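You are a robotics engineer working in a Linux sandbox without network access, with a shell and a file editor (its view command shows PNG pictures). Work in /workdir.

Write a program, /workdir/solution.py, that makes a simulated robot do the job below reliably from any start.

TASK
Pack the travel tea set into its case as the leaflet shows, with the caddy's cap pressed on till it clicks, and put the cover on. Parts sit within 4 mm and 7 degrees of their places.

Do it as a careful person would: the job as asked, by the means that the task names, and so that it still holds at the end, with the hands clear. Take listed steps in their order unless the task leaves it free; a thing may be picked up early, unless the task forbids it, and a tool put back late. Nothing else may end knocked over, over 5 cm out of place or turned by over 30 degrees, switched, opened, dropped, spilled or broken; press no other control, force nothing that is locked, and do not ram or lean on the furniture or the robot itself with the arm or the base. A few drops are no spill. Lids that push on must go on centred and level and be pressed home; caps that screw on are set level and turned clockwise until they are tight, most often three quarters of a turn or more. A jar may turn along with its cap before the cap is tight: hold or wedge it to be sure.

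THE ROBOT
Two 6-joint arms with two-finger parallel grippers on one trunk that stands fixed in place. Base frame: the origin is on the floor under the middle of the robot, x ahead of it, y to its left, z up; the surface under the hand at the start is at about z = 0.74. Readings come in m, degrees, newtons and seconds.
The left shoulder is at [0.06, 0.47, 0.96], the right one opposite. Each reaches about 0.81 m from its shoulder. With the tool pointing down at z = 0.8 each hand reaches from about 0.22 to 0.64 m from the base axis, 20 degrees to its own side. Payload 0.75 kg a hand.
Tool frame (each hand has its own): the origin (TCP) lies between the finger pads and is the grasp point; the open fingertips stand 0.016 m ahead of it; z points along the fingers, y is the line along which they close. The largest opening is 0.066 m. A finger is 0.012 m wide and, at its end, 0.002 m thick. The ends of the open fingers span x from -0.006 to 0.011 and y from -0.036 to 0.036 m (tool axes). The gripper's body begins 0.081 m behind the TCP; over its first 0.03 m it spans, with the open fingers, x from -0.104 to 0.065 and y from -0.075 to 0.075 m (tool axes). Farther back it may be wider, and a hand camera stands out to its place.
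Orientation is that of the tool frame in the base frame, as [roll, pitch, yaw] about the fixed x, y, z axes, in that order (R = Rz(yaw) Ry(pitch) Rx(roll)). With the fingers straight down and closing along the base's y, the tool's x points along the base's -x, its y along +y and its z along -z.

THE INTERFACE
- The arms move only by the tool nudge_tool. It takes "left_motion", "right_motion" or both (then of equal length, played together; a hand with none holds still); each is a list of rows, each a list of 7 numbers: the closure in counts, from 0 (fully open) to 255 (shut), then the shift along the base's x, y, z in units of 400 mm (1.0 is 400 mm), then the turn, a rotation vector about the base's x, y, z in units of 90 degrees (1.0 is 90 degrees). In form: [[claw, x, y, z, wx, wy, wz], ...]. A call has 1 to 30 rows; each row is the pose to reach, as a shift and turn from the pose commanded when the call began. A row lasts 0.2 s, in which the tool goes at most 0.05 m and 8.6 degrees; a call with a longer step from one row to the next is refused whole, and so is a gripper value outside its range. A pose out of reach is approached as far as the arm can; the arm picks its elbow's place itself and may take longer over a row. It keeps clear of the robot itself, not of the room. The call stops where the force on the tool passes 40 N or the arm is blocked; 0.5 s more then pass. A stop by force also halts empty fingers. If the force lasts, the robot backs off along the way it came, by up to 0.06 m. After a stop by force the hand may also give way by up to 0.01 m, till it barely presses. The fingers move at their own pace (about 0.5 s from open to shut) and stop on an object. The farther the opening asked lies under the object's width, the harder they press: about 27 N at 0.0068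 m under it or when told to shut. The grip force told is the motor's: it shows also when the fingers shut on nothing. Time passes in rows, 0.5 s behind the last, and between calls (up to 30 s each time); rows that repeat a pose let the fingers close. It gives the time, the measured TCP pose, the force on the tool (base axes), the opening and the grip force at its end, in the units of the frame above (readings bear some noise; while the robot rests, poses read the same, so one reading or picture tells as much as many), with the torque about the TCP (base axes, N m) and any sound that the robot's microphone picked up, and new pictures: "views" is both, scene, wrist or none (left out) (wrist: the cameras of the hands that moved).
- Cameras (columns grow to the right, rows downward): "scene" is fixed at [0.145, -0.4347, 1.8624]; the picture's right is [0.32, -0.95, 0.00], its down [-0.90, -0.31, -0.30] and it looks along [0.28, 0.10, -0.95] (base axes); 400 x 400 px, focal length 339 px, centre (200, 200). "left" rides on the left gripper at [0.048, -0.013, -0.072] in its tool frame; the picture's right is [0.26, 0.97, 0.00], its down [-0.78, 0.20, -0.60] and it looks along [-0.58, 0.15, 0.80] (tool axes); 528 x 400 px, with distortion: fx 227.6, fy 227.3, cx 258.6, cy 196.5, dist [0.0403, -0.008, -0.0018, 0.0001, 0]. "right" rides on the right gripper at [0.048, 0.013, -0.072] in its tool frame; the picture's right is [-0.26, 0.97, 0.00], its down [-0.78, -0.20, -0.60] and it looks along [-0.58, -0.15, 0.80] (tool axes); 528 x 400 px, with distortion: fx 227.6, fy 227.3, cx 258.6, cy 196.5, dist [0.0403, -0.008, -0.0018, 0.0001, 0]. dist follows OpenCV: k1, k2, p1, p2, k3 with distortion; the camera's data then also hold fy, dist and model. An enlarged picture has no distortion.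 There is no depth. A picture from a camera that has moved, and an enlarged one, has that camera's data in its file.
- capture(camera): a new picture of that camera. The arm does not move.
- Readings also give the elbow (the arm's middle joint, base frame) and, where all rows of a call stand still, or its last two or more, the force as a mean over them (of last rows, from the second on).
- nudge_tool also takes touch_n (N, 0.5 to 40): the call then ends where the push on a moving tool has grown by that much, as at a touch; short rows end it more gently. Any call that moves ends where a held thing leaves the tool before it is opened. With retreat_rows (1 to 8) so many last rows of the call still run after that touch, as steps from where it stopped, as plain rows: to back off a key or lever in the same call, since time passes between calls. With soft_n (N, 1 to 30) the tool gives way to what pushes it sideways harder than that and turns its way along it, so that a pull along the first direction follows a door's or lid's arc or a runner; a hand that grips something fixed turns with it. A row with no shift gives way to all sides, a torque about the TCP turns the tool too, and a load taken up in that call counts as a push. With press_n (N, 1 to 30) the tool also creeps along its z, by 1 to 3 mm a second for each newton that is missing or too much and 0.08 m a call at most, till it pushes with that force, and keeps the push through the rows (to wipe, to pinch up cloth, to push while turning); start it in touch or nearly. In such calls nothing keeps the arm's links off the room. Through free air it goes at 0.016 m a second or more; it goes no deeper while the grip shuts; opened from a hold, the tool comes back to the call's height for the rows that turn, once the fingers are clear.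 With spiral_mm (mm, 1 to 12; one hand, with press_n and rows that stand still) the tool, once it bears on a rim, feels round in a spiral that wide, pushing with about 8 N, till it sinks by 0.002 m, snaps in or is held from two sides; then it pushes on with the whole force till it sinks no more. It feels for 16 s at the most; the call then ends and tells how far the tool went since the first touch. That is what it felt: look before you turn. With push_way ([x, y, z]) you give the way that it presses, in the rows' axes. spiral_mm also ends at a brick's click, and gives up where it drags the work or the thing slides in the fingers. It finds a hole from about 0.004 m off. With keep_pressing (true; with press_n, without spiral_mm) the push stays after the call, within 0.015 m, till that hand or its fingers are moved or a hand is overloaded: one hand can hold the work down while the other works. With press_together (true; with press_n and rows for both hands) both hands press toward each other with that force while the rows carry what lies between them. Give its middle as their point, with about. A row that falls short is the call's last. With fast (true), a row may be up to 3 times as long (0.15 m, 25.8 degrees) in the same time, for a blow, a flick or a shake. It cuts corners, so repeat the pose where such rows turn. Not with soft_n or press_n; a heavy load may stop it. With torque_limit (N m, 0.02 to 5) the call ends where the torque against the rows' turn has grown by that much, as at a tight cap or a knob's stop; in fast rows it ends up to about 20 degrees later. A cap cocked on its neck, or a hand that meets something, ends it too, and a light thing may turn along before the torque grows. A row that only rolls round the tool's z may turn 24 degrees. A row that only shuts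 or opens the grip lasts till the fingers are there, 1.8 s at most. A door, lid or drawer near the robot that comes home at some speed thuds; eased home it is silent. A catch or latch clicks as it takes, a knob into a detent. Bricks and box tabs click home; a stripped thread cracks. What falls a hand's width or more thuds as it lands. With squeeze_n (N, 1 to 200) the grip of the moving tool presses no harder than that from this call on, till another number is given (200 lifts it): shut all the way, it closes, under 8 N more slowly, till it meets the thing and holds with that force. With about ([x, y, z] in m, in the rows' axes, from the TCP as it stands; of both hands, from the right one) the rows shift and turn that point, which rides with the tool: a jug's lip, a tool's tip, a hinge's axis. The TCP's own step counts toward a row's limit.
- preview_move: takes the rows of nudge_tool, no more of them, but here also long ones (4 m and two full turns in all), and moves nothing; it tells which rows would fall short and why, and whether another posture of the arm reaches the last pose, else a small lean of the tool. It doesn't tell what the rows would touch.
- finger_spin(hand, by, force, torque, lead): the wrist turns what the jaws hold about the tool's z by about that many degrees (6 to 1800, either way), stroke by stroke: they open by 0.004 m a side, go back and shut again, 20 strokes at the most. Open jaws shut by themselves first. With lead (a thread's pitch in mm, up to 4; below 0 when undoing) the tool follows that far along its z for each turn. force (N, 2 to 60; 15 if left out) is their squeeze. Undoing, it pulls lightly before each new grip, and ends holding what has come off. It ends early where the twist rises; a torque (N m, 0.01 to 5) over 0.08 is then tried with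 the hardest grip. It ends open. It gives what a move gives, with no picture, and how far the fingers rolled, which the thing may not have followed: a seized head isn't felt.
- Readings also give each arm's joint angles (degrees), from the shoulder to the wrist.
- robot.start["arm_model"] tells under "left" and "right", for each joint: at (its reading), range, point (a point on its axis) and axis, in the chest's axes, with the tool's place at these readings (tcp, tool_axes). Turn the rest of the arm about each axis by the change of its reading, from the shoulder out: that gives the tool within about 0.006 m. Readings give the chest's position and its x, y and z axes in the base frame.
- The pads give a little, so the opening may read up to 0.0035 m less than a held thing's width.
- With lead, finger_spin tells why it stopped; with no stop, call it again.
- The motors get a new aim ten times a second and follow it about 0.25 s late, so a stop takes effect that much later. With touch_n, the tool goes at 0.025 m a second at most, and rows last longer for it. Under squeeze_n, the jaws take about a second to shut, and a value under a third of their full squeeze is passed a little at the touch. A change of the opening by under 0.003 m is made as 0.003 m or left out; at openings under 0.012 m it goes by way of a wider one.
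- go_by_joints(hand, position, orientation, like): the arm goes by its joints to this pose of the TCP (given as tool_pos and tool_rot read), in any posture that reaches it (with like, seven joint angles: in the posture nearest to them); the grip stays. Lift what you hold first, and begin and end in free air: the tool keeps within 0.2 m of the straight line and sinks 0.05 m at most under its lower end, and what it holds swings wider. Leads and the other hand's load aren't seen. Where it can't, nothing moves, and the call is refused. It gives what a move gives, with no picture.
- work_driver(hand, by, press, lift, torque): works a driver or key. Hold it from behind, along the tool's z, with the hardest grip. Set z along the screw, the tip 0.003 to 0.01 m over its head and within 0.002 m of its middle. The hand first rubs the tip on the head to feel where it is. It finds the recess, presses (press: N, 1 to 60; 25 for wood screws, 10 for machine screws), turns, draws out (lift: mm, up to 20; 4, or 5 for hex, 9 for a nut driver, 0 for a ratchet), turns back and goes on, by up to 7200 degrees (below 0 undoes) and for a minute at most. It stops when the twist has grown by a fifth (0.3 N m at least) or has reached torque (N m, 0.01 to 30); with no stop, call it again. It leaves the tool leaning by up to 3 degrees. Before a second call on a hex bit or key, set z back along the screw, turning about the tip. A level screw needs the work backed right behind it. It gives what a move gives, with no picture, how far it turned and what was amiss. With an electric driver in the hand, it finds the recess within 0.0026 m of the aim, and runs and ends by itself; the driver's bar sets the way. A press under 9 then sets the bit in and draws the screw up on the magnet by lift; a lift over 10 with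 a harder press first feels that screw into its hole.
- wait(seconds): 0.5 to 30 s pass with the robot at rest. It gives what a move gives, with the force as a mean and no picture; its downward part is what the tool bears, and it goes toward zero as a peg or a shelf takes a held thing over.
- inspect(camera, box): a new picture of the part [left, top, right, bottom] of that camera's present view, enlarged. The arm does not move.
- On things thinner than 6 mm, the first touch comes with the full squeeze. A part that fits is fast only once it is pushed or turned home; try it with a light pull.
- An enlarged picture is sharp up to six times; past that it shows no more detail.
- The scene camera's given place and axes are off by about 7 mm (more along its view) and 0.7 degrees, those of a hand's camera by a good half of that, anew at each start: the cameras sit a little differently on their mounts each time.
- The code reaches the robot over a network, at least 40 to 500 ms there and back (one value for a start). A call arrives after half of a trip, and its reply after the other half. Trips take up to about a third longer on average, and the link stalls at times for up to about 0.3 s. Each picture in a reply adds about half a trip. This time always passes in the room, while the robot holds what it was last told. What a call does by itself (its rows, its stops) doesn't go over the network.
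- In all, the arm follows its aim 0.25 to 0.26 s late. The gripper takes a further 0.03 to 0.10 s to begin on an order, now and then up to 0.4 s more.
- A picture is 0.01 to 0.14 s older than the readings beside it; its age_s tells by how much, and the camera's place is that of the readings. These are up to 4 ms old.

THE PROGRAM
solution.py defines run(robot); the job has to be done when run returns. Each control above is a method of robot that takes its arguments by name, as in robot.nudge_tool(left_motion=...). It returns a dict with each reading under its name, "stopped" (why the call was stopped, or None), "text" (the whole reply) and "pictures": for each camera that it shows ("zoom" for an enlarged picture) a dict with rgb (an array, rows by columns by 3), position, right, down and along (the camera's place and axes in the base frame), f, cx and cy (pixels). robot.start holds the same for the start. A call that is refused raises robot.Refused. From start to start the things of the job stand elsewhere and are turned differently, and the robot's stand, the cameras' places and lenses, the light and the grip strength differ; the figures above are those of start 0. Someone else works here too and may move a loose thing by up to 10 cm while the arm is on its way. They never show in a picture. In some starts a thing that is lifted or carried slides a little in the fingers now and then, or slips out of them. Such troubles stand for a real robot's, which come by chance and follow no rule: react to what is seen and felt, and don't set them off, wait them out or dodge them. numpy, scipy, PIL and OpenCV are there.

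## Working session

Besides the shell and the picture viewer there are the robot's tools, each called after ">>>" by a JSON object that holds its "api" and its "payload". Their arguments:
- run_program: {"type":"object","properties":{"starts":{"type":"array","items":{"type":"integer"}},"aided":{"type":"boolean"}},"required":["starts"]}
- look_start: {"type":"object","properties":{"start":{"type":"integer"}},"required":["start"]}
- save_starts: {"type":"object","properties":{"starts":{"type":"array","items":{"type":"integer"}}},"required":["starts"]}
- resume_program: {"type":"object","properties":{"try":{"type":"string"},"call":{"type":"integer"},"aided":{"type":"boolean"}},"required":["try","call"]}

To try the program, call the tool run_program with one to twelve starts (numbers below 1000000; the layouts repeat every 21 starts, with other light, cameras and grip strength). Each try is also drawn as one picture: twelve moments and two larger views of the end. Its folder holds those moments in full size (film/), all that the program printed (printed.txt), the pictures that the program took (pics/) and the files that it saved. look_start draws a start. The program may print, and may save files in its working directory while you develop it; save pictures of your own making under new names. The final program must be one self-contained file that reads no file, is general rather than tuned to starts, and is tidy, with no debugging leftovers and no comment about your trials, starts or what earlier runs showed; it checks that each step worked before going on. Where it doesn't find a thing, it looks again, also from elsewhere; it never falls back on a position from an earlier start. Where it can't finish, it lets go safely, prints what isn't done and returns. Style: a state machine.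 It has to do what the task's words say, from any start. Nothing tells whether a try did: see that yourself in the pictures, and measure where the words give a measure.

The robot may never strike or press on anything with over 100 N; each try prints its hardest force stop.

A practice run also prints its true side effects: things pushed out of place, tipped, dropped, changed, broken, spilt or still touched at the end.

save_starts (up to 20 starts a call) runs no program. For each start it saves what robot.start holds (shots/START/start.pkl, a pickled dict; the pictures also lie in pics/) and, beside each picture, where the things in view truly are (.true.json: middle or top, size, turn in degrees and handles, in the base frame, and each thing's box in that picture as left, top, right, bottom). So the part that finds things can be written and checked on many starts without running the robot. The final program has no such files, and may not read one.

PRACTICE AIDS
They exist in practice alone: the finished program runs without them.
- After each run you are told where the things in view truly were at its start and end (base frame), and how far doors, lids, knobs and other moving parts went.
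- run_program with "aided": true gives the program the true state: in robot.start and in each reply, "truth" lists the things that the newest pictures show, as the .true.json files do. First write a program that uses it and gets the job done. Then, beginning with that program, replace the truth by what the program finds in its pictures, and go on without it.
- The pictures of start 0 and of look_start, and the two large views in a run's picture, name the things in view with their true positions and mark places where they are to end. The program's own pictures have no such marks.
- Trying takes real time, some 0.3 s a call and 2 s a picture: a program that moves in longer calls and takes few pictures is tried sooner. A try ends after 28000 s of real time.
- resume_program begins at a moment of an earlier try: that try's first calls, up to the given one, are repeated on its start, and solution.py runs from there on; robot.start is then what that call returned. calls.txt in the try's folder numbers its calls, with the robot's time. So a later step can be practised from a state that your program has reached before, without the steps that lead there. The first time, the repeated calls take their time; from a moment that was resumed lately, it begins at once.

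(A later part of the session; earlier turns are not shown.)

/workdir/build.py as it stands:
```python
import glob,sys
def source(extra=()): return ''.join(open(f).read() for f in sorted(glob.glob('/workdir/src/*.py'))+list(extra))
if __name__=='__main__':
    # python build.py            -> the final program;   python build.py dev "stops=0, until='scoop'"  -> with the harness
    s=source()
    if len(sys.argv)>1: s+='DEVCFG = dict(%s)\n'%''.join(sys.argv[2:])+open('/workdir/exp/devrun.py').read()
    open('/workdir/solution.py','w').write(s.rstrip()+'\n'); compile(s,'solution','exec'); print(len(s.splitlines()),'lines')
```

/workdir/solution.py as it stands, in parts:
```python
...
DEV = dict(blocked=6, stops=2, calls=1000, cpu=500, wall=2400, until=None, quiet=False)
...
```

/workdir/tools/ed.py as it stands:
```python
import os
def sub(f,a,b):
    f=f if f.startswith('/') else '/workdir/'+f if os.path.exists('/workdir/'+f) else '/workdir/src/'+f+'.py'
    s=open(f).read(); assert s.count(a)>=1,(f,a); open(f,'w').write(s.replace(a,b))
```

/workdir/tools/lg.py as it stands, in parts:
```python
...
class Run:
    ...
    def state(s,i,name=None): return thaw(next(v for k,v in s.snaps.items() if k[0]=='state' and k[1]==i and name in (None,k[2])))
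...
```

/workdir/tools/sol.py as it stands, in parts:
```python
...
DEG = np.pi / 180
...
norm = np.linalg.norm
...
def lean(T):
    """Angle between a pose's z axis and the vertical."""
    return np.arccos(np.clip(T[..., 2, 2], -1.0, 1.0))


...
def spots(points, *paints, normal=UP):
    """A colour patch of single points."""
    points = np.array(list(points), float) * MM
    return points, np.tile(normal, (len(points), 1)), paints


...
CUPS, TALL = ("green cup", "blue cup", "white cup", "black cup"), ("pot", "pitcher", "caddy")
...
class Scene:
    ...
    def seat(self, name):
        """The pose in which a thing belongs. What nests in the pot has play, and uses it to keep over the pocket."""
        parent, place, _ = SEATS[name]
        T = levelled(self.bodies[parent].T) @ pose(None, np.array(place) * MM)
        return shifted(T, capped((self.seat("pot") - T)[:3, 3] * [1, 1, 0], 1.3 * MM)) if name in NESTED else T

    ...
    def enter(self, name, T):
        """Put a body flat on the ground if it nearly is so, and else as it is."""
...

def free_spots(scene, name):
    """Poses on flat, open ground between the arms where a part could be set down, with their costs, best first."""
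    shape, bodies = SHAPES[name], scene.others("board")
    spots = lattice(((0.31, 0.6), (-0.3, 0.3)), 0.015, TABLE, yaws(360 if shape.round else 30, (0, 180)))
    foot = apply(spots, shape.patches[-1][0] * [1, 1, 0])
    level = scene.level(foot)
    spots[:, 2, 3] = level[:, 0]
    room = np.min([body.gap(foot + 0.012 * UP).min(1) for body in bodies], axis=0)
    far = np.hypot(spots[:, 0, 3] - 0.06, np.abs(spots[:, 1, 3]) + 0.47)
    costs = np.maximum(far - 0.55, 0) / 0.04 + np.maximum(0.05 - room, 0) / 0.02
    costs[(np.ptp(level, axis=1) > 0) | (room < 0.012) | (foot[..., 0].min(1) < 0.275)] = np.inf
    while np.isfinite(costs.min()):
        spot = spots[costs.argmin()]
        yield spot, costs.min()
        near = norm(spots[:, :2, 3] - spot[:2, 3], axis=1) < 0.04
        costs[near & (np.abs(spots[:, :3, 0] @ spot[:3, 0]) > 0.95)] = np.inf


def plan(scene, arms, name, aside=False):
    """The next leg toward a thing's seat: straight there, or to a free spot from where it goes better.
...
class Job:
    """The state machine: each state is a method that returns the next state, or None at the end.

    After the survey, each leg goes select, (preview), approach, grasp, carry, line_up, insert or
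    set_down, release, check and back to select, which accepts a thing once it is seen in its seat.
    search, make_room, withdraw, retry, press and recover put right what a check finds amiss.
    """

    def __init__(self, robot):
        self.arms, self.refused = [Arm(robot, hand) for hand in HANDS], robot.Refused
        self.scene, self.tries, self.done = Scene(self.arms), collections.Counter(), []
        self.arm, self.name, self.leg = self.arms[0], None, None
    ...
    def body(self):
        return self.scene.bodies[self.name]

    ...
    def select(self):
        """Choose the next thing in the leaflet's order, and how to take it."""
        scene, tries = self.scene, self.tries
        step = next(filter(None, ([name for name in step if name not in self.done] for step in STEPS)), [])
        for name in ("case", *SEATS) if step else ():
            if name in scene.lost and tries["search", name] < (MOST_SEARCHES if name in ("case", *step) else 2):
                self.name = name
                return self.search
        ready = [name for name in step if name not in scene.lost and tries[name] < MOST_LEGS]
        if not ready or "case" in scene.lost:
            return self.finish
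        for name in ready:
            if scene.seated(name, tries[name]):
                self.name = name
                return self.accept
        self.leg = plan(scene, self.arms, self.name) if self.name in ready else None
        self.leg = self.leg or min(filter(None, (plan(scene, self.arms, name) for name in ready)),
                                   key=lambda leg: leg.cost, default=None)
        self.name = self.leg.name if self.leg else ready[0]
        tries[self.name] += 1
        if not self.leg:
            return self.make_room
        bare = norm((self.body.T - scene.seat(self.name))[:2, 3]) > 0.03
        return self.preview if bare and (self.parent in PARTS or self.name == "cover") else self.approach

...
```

```bash
cd /workdir; cat src/e_arm.py; grep -l "left the tool" runs/02[4-9]*/trace.txt runs/03*/trace.txt | wc -l; grep -H "BLOCKED.*left the tool" runs/02[1-9]*/trace.txt runs/03*/trace.txt | sed 's/the commanded po//; s/stopped in //' | cut -c1-170
```

```text
# ---------------------------------------------------------------- moving an arm

OPEN = 0.066
FRICTION = np.array([0.33, 0.66, 0.43, 0.1, 0.08, 0.3]) * DEG
SAG = np.array([2.75, 1.5, 3.0]) * DEG
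SCATTER = spread(0.5, 0.12)


class Blocked(Exception):
    """An arm cannot go where it is meant to."""


class Arm:
    """One arm. It rests off its aim by a pose offset, by its sag, and by a friction band against
    each joint's last motion. A Kalman filter learns the three, and every row makes up for them."""

    def __init__(self, robot, hand):
        self.robot, self.hand, self.reply = robot, hand, robot.start
        start = robot.start
        shoulder = start["chest position"] + np.array(start["arm_model"][hand]["point"][1]) @ start["chest axes"]
        self.given_base = self.base = pose(None, shoulder)
        self.side = 1 if hand == "left" else -1
        self.given_mount = inv(self.reading) @ camera_pose(start["pictures"][hand])
        self.mount, self.offset, self.play = self.given_mount, np.zeros(6), np.zeros(6)
        self.claw, self.heard, self.shunned = 0.0, "", []
        self._restart(sagged=True)

    @property
    def reading(self):
        """Where the robot says the tool is."""
        rotation = Rotation.from_euler("xyz", self.reply[self.hand + "_tool_rot"], degrees=True)
        return pose(rotation.as_matrix(), self.reply[self.hand + "_tool_pos"])

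    @property
    def q(self):
        """The joint angles that go with the reading."""
        return joints(self.given_base, self.reading)

    @property
    def tool(self):
        """Where the tool truly is."""
        return chain(self.base, self.q + self.offset + self.play)[0]

    @property
    def width(self):
        return self.reply[self.hand + "_grip_width"]

    @property
    def push(self):
        """The force with which the tool presses down, friction included."""
        return self.reply[self.hand + "_contact_force"][2]

    def solve(self, T):
        """True joint angles for true tool poses, and whether the arm can take them with ease."""
        q = joints(self.base, T)
        return q, np.all((np.minimum(q, q - self.offset) > JOINT_LOW) & (q - self.offset < JOINT_HIGH), axis=-1)

    def drawn_in(self, T, margin=4 * MM):
        """Tool poses eased into reach: set steeper where the wrist would be nearly straight,
        and drawn toward the shoulder till they leave a margin."""
        waist, _, _, roll, pitch, _ = np.moveaxis(joints(self.base, T), -1, 0)
        steeper = 0.6 * np.maximum(19 * DEG - pitch * np.sign(np.cos(roll) + 0.5), 0)
        T = pose(turn(2, waist) @ turn(1, steeper) @ turn(2, -waist) @ T[..., :3, :3], T[..., :3, 3])
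        wrist = T[..., :3, 3] - HAND_LENGTH * T[..., :3, 2] - self.base[:3, 3]
        excess = norm(wrist[..., :2], axis=-1) - np.sqrt(np.maximum((REACH - margin) ** 2 - wrist[..., 2] ** 2, 0))
        return shifted(T, -np.maximum(excess, 0)[..., None] * unit(wrist * [1, 1, 0]))

    def _restart(self, sagged):
        """Begin the filter anew, with the aim taken from the readings."""
        self.lag = np.r_[np.zeros(6), FRICTION, SAG]
        self.lag_doubt = np.diag(np.r_[spread(3, 1.0), 0.2 * FRICTION + 0.02 * DEG, 0.3 * SAG] ** 2)
        self.aim = self.q - sagged * self._slopes(self.q, np.zeros(6))[0] @ self.lag

    def _slopes(self, q, way):
        """How the joints' lag depends on the filter's state, and on a change of the tool's pose."""
        T, axes, points = chain(self.given_base, np.maximum(q, JOINT_LOW - JOINT_SLACK))
        by_pose = inv(twists(axes, points, T))
        lever = np.cross(axes, T[:3, 3] - 0.12 * T[:3, 2] - points)[:, 2]
        sag = -lever[:, None] * np.eye(4)[[3, 0, 1, 2, 2, 3], :3]
        return np.c_[by_pose[:, :3] @ T[:3, :3].T, by_pose[:, 3:], -np.diag(way), sag], by_pose

    def _send(self, aims):
        """Play joint aims as rows."""
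        targets, last = [], chain(self.given_base, self.aim)[0]
        for T in chain(self.given_base, aims)[0]:
            step = log6(inv(last) @ T)
            targets += list(between(last, T, int(max(norm(step[:3]) / 0.048, norm(step[3:]) / (8.2 * DEG))) + 1))
            last = T
        for batch in np.array_split(np.array(targets), (len(targets) + 20) // 21):
            base = chain(self.given_base, self.aim)[0]
            rotvec = Rotation.from_matrix(batch[:, :3, :3] @ base[:3, :3].T).as_rotvec(degrees=True)
            rows = np.c_[np.full(len(batch), self.claw), (batch[:, :3, 3] - base[:3, 3]) / 0.4, rotvec / 90]
            self.reply = self.robot.nudge_tool(**{self.hand + "_motion": rows.tolist()})
            self.aim = joints(self.given_base, batch[-1])
            self.heard += str(self.reply.get("heard", ""))
            if self.reply["stopped"] or "out of reach" in self.reply["text"]:
                self._restart(sagged=not self.reply["stopped"])
                raise Blocked(self.reply["stopped"] or "out of reach")

    def _learn(self, H, by_pose, lag):
        """Correct the filter by the lag measured at some joints. A wild reading counts for less."""
        error = lag - H @ self.lag
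        doubt = H @ self.lag_doubt @ H.T + by_pose * SCATTER ** 2 @ by_pose.T + (0.04 * DEG) ** 2 * np.eye(len(H))
        gain = self.lag_doubt @ H.T @ inv(doubt) / max(1.0, np.sqrt(error @ inv(doubt) @ error / 40))
        self.lag = self.lag + gain @ error
        self.lag_doubt -= gain @ H @ self.lag_doubt

    def follow(self, path, learn=np.inf):
        """Go through true joint angles, one row each. An end that is too high by learn or more
        is put down to a contact, and does not teach the filter."""
        path = np.asarray(path) - self.offset - self.play
        if (path < np.minimum(JOINT_LOW - JOINT_SLACK, self.q - DEG)).any() or (path > JOINT_HIGH + JOINT_SLACK).any():
            raise Blocked("out of reach")
        here, way, aims, before = self.q, np.zeros(6), [], self.reading
        for q in path:
            moves = np.abs(q - here) > 0.05 * DEG
            way, here = np.where(moves, np.sign(q - here), way), np.where(moves, q, here)
            slopes, by_pose = self._slopes(here, way)
            aims.append(here - slopes @ self.lag)
        wanted, aimed = chain(self.given_base, np.array([path, aims]))[0][..., :3, 3]
        if norm(aimed - wanted, axis=1).max() > 0.06:
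            self._restart(sagged=True)
            raise Blocked("the arm lags too far")
        self._send(np.array(aims + aims[-1:] * 2))
        travel = min(norm(log6(inv(before) @ self.reading) * [1, 1, 1, 0.2, 0.2, 0.2]), 0.3)
        self.lag_doubt[:6, :6] += np.diag(spread(0.1 + 3 * travel, 0.02 + 0.6 * travel) ** 2)
        if way.any() and max(self.reading[2, 3] - wanted[-1, 2], 0) < learn:
            self._learn(slopes[way != 0], by_pose[way != 0], (self.q - self.aim)[way != 0])

    def straight(self, T, step=0.012, learn=np.inf):
        """Go along a straight line to a true tool pose."""
        way = log6(inv(self.tool) @ T)
        count = int(max(norm(way[:3]) / step, norm(way[3:]) / (5 * DEG))) + 1
        self.follow(self.solve(between(self.tool, T, count))[0], learn)

    def settle(self, T, within, learn=np.inf):
        """Go to a true tool pose, and try again while it is missed. Returns the last miss."""
        for _ in range(4):
            self.straight(T, 0.008, learn)
            miss = log6(inv(self.tool) @ T)
            if (self.tool - T)[2, 3] >= learn or norm(miss[:3] * [1, 1, 0.5]) < within and norm(miss[3:]) < 0.8 * DEG:
                break
        return norm(miss[:3])

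    def grip(self, width):
        """Open the fingers to a width, or shut them (width 0)."""
        self.claw = float(np.clip(255 * (1 - width / OPEN), 0, 255))
        self._send(np.array([self.aim] * 2))

    def look(self):
        """A new shot from this hand's camera."""
        reply = self.robot.capture(camera=self.hand)
        self.heard += str(reply.get("heard", ""))
        return Shot(self, reply["pictures"][self.hand])


10
runs/023_start12/trace.txt:   BLOCKED 272 ('row 8 (right hand): the held thing left the tool; s ['step', 'carry', 'lift', 'follow', '_send']
runs/023_start6/trace.txt:   BLOCKED 305 ('row 6 (right hand): the held thing left the tool; s ['step', 'carry', 'lift', 'follow', '_send']
runs/023_start6/trace.txt:   BLOCKED 356 ('row 9 (left hand): the held thing left the tool; se ['step', 'carry', 'lift', 'follow', '_send']
runs/024_start42/trace.txt:   BLOCKED 216 ('row 11 (left hand): the held thing left the tool; s ['step', 'carry', 'travel', 'follow', '_send']
runs/024_start6/trace.txt:   BLOCKED 584 ('row 5 (right hand): the held thing left the tool; s ['step', 'carry', 'lift', 'follow', '_send']
runs/025_start55/trace.txt:   BLOCKED 306 ('row 11 (left hand): the held thing left the tool; s ['step', 'carry', 'lift', 'follow', '_send']
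runs/027_start13/trace.txt:   BLOCKED 170 ('row 9 (right hand): the held thing left the tool; s ['carry', 'carry', 'lift', 'follow', '_send']
runs/027_start8/trace.txt:   BLOCKED 276 ('row 6 (right hand): the held thing left the tool; s ['carry', 'carry', 'lift', 'follow', '_send']
runs/028_start211/trace.txt:   BLOCKED 366 ('row 7 (right hand): the held thing left the tool; s ['carry', 'carry', 'travel', 'follow', '_send']
runs/029_start215/trace.txt:   BLOCKED 367 ('row 9 (left hand): the held thing left the tool; se ['step', 'carry', 'lift', 'follow', '_send']
runs/029_start220/trace.txt:   BLOCKED 381 ('row 6 (right hand): the held thing left the tool; s ['carry', 'carry', 'lift', 'follow', '_send']
runs/030_start230/trace.txt:   BLOCKED 218 ('row 11 (right hand): the held thing left the tool;  ['carry', 'carry', 'lift', 'follow', '_send']
runs/030_start232/trace.txt:   BLOCKED 112 ('row 10 (right hand): the held thing left the tool;  ['carry', 'carry', 'lift', 'follow', '_send']
```

```bash
cd /workdir/tools; python - <<'E'
from ed import *
sub('h_job','''        bare = norm((self.body.T - scene.seat(self.name))[:2, 3]) > 0.03
''','''        bare = norm((self.body.T - scene.seat(self.name))[:2, 3]) > 1.2 * self.body.shape.size
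''')
E
cd ..; python build.py; cd tools; cat > u2.py <<'E'
from lg import *
import inspect,time
src=inspect.getsource(sol.free_spots)
def variant(w,x0):
    s=src.replace("+ np.maximum(0.05 - room, 0) / 0.02","+ np.maximum(0.05 - room, 0) / 0.02 + np.maximum(%g - spots[:, 0, 3], 0) * %g"%(x0,w)); d={}; exec(s,sol.__dict__,d); return d['free_spots']
for d in sorted(glob.glob('/workdir/runs/028_start*')):
    R=Run(os.path.basename(d))
    for k in sorted(k for k in R.snaps if k[0]=='state' and k[2]=='approach'):
        j=R.state(k[1],'approach')
        if j.leg.goal is None or j.name not in TALL+['infuser']: continue
        out=[]
        for w,x0 in ((0,0),(40,.42),(100,.42)):
            sol.free_spots=variant(w,x0); t0=time.time(); g=sol.plan(j.scene,j.arms,j.name)
            if g.goal is None: out.append('seat %.1f'%g.cost); continue
            j2=R.state(k[1],'approach'); j2.scene.enter(j.name,g.goal); g2=sol.plan(j2.scene,j2.arms,j.name)
            out.append('(%.2f %5.2f) t%2.0f/%2.0f c%4.1f %s'%(*g.goal[:2,3],180-lean(g.take)/DEG,180-lean(g2.take)/DEG,g2.cost,'' if g2.goal is None else 'RELAY'))
        print(os.path.basename(d)[-3:],'%-8s'%j.name,' | '.join(out),flush=True)
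E
time python u2.py
```

```text
2000 linesTraceback (most recent call last):
  File "/workdir/tools/u2.py", line 10, in <module>
    if j.leg.goal is None or j.name not in TALL+['infuser']: continue
                                           ~~~~^~~~~~~~~~~~
TypeError: can only concatenate tuple (not "list") to tuple

real	0m1.405s
user	0m1.378s
sys	0m0.146s
```

```bash
cd /workdir/tools; sed -i "s/TALL+\['infuser'\]/(*TALL,'infuser')/" u2.py; time python u2.py
```

```text
200 caddy    (0.31 -0.01) t18/ 0 c-0.8  | (0.34 -0.01) t18/ 0 c-0.8  | (0.42  0.08) t18/18 c 0.2 
200 pitcher  (0.31 -0.01) t11/ 9 c-0.6  | (0.34 -0.01) t11/ 9 c-0.6  | (0.42  0.08) t11/18 c 0.2 
200 pot      (0.33 -0.01) t26/18 c 0.2  | seat 5.7 | seat 5.7
201 pitcher  (0.31 -0.01) t 0/ 0 c-0.8  | (0.39  0.08) t 0/18 c-0.2  | (0.42  0.08) t 0/18 c 0.4 
201 caddy    (0.31 -0.01) t26/ 0 c-0.8  | (0.40  0.06) t26/18 c-0.1  | (0.42  0.06) t26/18 c-0.1 
201 pot      (0.33 -0.01) t33/ 9 c-0.6  | (0.39  0.08) t33/18 c-0.1  | seat 7.4
202 caddy    (0.31 -0.01) t 9/ 0 c-0.8  | (0.42  0.00) t 9/ 9 c-0.6  | (0.43  0.00) t 9/ 9 c-0.6 
202 pitcher  (0.31 -0.01) t 9/ 0 c-0.8  | (0.42 -0.01) t 9/ 0 c-0.7  | (0.43 -0.01) t 9/ 9 c-0.6 
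202 pot      (0.33 -0.01) t18/ 0 c-0.8  | (0.42 -0.01) t18/ 0 c-0.7  | (0.43 -0.01) t18/ 9 c-0.6 
202 infuser  (0.36 -0.01) t33/ 0 c 0.0  | (0.42 -0.01) t33/ 0 c 0.2  | (0.43 -0.01) t33/ 9 c 0.2 
203 pitcher  (0.34  0.05) t 0/ 9 c-0.6  | (0.39  0.05) t 0/ 9 c-0.6  | (0.42  0.05) t 0/18 c-0.2 
203 caddy    (0.34  0.05) t26/ 9 c-0.6  | (0.40  0.05) t26/ 9 c-0.5  | (0.42  0.05) t26/18 c-0.1 
203 pot      (0.34  0.05) t17/ 9 c-0.6  | (0.39  0.06) t17/ 9 c-0.3  | (0.42  0.06) t17/18 c-0.1 
204 pitcher  (0.31 -0.01) t 0/ 0 c-0.7  | (0.40  0.08) t 0/18 c-0.2  | (0.42  0.08) t 0/18 c 0.1 
204 caddy    (0.31 -0.01) t26/ 0 c-0.8  | (0.40  0.08) t26/18 c-0.2  | (0.42  0.08) t26/18 c 0.0 
205 pitcher  (0.34  0.00) t18/ 0 c-0.8  | (0.40  0.00) t18/ 9 c-0.6  | (0.42  0.00) t18/ 9 c-0.6 
205 pot      (0.33 -0.12) t40/ 0 c-0.8  | (0.42 -0.03) t40/ 0 c-0.8  | (0.42  0.00) t40/ 9 c-0.6 
206 pot      (0.33 -0.01) t 0/ 9 c-0.6  | (0.42 -0.01) t 9/ 9 c-0.6  | (0.43 -0.01) t 9/ 9 c-0.6 
206 pitcher  (0.31 -0.01) t16/ 0 c-0.8  | (0.42 -0.01) t16/ 0 c-0.8  | (0.43 -0.01) t16/ 9 c-0.6 
206 caddy    (0.31 -0.01) t26/ 0 c-0.8  | (0.43  0.00) t33/ 9 c-0.6  | (0.43  0.00) t33/ 9 c-0.6 
207 pitcher  (0.31 -0.01) t 9/ 0 c-0.8  | (0.40  0.08) t 9/18 c-0.1  | (0.42  0.08) t 9/18 c 0.2 
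207 caddy    (0.31 -0.01) t33/ 0 c-0.8  | (0.40  0.08) t33/18 c-0.1  | (0.42  0.08) t33/18 c 0.1 
208 pitcher  (0.31 -0.01) t 0/ 0 c-0.8  | (0.42 -0.01) t 9/ 0 c-0.8  | (0.43 -0.01) t 9/ 9 c-0.6 
208 pot      (0.33 -0.01) t26/ 0 c-0.8  | (0.42 -0.01) t26/ 0 c-0.8  | (0.43 -0.01) t26/ 9 c-0.6 
208 caddy    (0.31 -0.01) t40/ 0 c-0.8  | (0.42 -0.01) t40/ 0 c-0.8  | (0.43 -0.01) t40/ 9 c-0.6 
209 pitcher  (0.31 -0.01) t 0/ 0 c-0.7  | (0.42  0.09) t 0/26 c 0.5  | (0.43  0.09) t 0/26 c 0.5 
209 caddy    (0.31 -0.01) t26/ 0 c-0.8  | (0.42  0.09) t26/26 c 0.6  | (0.43  0.09) t26/26 c 0.6 
209 infuser  (0.31 -0.01) t 9/18 c 0.7  | seat 4.1 | seat 4.1
210 pitcher  (0.34  0.00) t18/ 0 c-0.8  | (0.40  0.00) t18/ 0 c-0.7  | (0.42  0.00) t18/ 9 c-0.6 
210 pot      (0.40  0.00) t56/ 0 c-0.7  | (0.39  0.00) t56/ 0 c-0.8  | (0.42  0.00) t56/ 9 c-0.6 
211 pitcher  (0.31 -0.01) t 0/ 0 c-0.8  | (0.39  0.08) t 0/18 c-0.2  | (0.42  0.08) t 0/18 c 0.2 
211 caddy    (0.31 -0.01) t18/ 0 c-0.8  | (0.40  0.08) t18/18 c-0.1  | (0.42  0.08) t18/18 c 0.2 
211 caddy    (0.43  0.08) t 0/50 c 5.9  | (0.43  0.08) t 0/50 c 5.9  | (0.45  0.08) t 0/50 c 5.8 
real	2m28.820s
user	2m31.937s
sys	0m0.784s
```

```bash
cd /workdir/tools; python - <<'E'
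from ed import *
sub('g_plan','''    """Poses on flat, open ground between the arms where a part could be set down, with their costs, best first."""
''','''    """Poses on flat, open ground between the arms, and best well back from the table's edge, where a part
    could be set down. They come best first, each with what it costs more than the first."""
''')
sub('g_plan','''    costs = np.maximum(far - 0.55, 0) / 0.04 + np.maximum(0.05 - room, 0) / 0.02
''','''    costs = np.maximum(np.c_[far - 0.55, 0.05 - room, 0.42 - spots[:, 0, 3]], 0) @ [25, 50, 40]
''')
sub('g_plan','''    while np.isfinite(costs.min()):
        spot = spots[costs.argmin()]
        yield spot, costs.min()
''','''    least = costs.min()
    while np.isfinite(costs.min()):
        spot = spots[costs.argmin()]
        yield spot, costs.min() - least
''')
E
cd ..; python build.py; cd tools; cat > u3.py <<'E'
from lg import *
import time
for d in sorted(glob.glob('/workdir/runs/%s*'%sys.argv[1])):
    R=Run(os.path.basename(d)); out=[]
    for k in sorted(k for k in R.snaps if k[0]=='state' and k[2]=='approach'):
        j=R.state(k[1],'approach'); o=j.leg
        if o.goal is None and o.cost<2: continue
        g=sol.plan(j.scene,j.arms,j.name)
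        f=lambda g:'seat %.1f t%2.0f'%(g.cost,180-lean(g.take)/DEG) if g.goal is None else '(%.2f %5.2f) t%2.0f'%(*g.goal[:2,3],180-lean(g.take)/DEG)
        s=''
        if g.goal is not None:
            j.scene.enter(j.name,g.goal); g2=sol.plan(j.scene,j.arms,j.name); s=' then '+f(g2)
        if f(o)!=f(g) and j.name not in TALL or g.goal is None and o.goal is not None or (g.goal is not None and (g2.goal is not None or g2.cost>1.5)): print(os.path.basename(d)[-3:],'%-9s'%j.name,f(o),'->',f(g)+s,flush=True)
E
time python u3.py 028_
```

```text
2002 lines
200 scoop     (0.34 -0.07) t 9 -> (0.37 -0.04) t 0 then seat 0.2 t 0
200 blue cup  (0.31 -0.01) t 0 -> (0.34 -0.01) t 0 then seat 0.0 t 0
200 black cup (0.31 -0.01) t 0 -> (0.34 -0.01) t 0 then seat 0.0 t 0
200 cap       (0.31 -0.01) t 0 -> (0.34 -0.01) t 0 then seat 0.3 t 0
200 lid       (0.33 -0.01) t 0 -> (0.42  0.08) t 0 then seat 1.0 t18
201 scoop     (0.31 -0.09) t18 -> (0.42  0.00) t18 then seat 0.3 t 0
201 blue cup  (0.33 -0.01) t 0 -> (0.40  0.08) t 0 then seat 0.7 t18
201 black cup (0.33 -0.01) t 0 -> (0.40  0.06) t 0 then seat 0.7 t18
201 cap       (0.31 -0.01) t 0 -> (0.40  0.06) t 0 then seat 0.9 t18
201 lid       (0.33 -0.01) t 0 -> (0.42  0.08) t 0 then seat 1.1 t18
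202 scoop     (0.34  0.00) t 0 -> (0.42 -0.01) t 9 then seat 0.4 t 0
202 black cup (0.31 -0.01) t 0 -> (0.42  0.00) t 9 then seat 0.2 t 9
202 blue cup  (0.31 -0.01) t 0 -> (0.42 -0.01) t 9 then seat 0.1 t 0
202 green cup (0.31 -0.01) t 8 -> (0.42 -0.01) t10 then seat 0.1 t 0
202 cap       (0.31 -0.01) t 0 -> (0.42  0.00) t 9 then seat 0.5 t 9
202 infuser   (0.36 -0.01) t33 -> (0.42 -0.01) t33 then seat 0.2 t 0
202 lid       (0.33 -0.01) t 0 -> (0.42 -0.01) t 9 then seat 0.0 t 0
203 scoop     (0.37 -0.01) t 0 -> (0.40 -0.01) t 0 then seat 1.0 t 0
203 blue cup  (0.39  0.05) t 0 -> (0.40  0.05) t 0 then seat 0.3 t 9
203 cap       (0.34  0.05) t 0 -> (0.40  0.05) t 0 then seat 0.5 t 9
203 lid       (0.34  0.05) t 0 -> (0.42  0.06) t 0 then seat 0.7 t18
204 blue cup  (0.31 -0.01) t 0 -> (0.40  0.08) t 0 then seat 0.7 t18
204 black cup (0.31 -0.01) t 1 -> (0.40  0.08) t 1 then seat 0.6 t18
204 cap       (0.31 -0.01) t 9 -> (0.40  0.08) t 9 then seat 0.9 t18
204 lid       seat 4.3 t33 -> seat 4.2 t33
205 scoop     (0.39  0.02) t12 -> (0.40  0.02) t12 then (0.36 -0.13) t 6
205 blue cup  (0.34  0.00) t 0 -> (0.40  0.00) t 9 then seat 0.2 t 9
205 cap       (0.34  0.00) t 9 -> (0.40  0.00) t 9 then seat 0.4 t 0
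205 lid       (0.34  0.00) t 0 -> (0.42  0.00) t 9 then seat 0.2 t 9
206 scoop     (0.31 -0.12) t 9 -> (0.42 -0.03) t 9 then seat 0.1 t 0
206 blue cup  (0.31 -0.01) t 0 -> (0.43  0.00) t 9 then seat 0.2 t 9
206 black cup (0.31 -0.01) t 9 -> (0.42  0.00) t 9 then seat 0.2 t 9
206 cap       (0.31 -0.01) t 0 -> (0.43  0.00) t 9 then seat 0.5 t 9
206 lid       (0.33 -0.01) t 0 -> (0.42 -0.01) t 9 then seat 0.2 t 9
207 scoop     (0.31 -0.13) t18 -> (0.33  0.11) t 9 then seat 1.0 t 9
207 black cup (0.31 -0.01) t 0 -> (0.40  0.08) t 0 then seat 0.8 t18
207 blue cup  (0.31 -0.01) t 0 -> (0.40  0.08) t 0 then seat 0.7 t18
207 cap       (0.31 -0.01) t 0 -> (0.40  0.08) t 0 then seat 0.9 t18
207 lid       (0.33 -0.01) t 0 -> (0.42  0.09) t 0 then seat 1.3 t26
208 blue cup  (0.31 -0.01) t 0 -> (0.42 -0.01) t 9 then seat 0.0 t 0
208 black cup (0.31 -0.01) t 0 -> (0.42 -0.01) t 9 then seat 0.0 t 0
208 cap       (0.31 -0.01) t 0 -> (0.42 -0.01) t 9 then seat 0.3 t 0
208 lid       (0.33 -0.01) t 0 -> (0.42 -0.01) t 9 then seat 0.1 t 0
209 scoop     (0.31 -0.12) t18 -> (0.36 -0.04) t 0 then seat 0.2 t 0
209 blue cup  (0.31 -0.01) t 0 -> (0.43  0.08) t 0 then seat 1.2 t18
209 black cup (0.31 -0.01) t 1 -> (0.43  0.08) t 1 then seat 1.1 t18
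209 cap       (0.31 -0.01) t 0 -> (0.33  0.00) t 0 then seat 0.3 t 0
209 infuser   (0.31 -0.01) t 9 -> seat 4.1 t40
209 lid       (0.33 -0.01) t 0 -> (0.42  0.09) t 0 then seat 1.3 t26
211 blue cup  (0.31 -0.01) t 0 -> (0.40  0.08) t 0 then seat 0.7 t18
211 black cup (0.31 -0.01) t 1 -> (0.40  0.08) t 1 then seat 0.7 t18
211 caddy     (0.43  0.08) t 0 -> (0.43  0.08) t 0 then seat 5.9 t50
211 cap       (0.31 -0.01) t 0 -> (0.40  0.08) t 0 then seat 1.0 t18
211 lid       (0.33 -0.01) t 0 -> (0.42  0.08) t 0 then seat 0.8 t18
real	3m3.901s
user	3m4.606s
sys	0m0.658s
```

```bash
cd /workdir/tools; python - <<'E'
from ed import *
sub('g_plan','''    """Poses on flat, open ground between the arms, and best well back from the table's edge, where a part
    could be set down. They come best first, each with what it costs more than the first."""
''','''    """Poses on flat, open ground between the arms where a part could be set down, best first, each with
    what it costs more than the first. Tall things are best kept well back from the table's edge."""
''')
sub('g_plan','''0) @ [25, 50, 40]
''','''0) @ [25, 50, 40 * (name in TALL)]
''')
E
cd ..; python build.py; cd tools; time python u3.py 028_; awk 'length>120' ../solution.py | wc -l
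```

```text
2002 lines
200 scoop     (0.34 -0.07) t 9 -> (0.37 -0.04) t 0 then seat 0.2 t 0
203 scoop     (0.37 -0.01) t 0 -> (0.36  0.08) t 0 then seat 0.4 t 9
204 lid       seat 4.3 t33 -> (0.33 -0.01) t 0 then seat 0.6 t18
205 scoop     (0.39  0.02) t12 -> (0.39  0.02) t12 then seat 5.8 t14
206 scoop     (0.31 -0.12) t 9 -> (0.34 -0.06) t 9 then seat 0.2 t 0
207 scoop     (0.31 -0.13) t18 -> (0.33  0.11) t 9 then seat 1.0 t 9
209 scoop     (0.31 -0.12) t18 -> (0.36 -0.04) t 0 then seat 0.2 t 0
211 caddy     (0.43  0.08) t 0 -> (0.43  0.08) t 0 then seat 5.9 t50
0
real	2m38.911s
user	2m39.491s
sys	0m0.631s
```

```bash
cd /workdir; python build.py; cp -r src src_031; cp solution.py sol_031.py; grep -c "DEV\|truth" solution.py; tail -5 solution.py
```

```text
2002 lines
0


def run(robot):
    """Do the job, and print how it has ended."""
    Job(robot).run()
```

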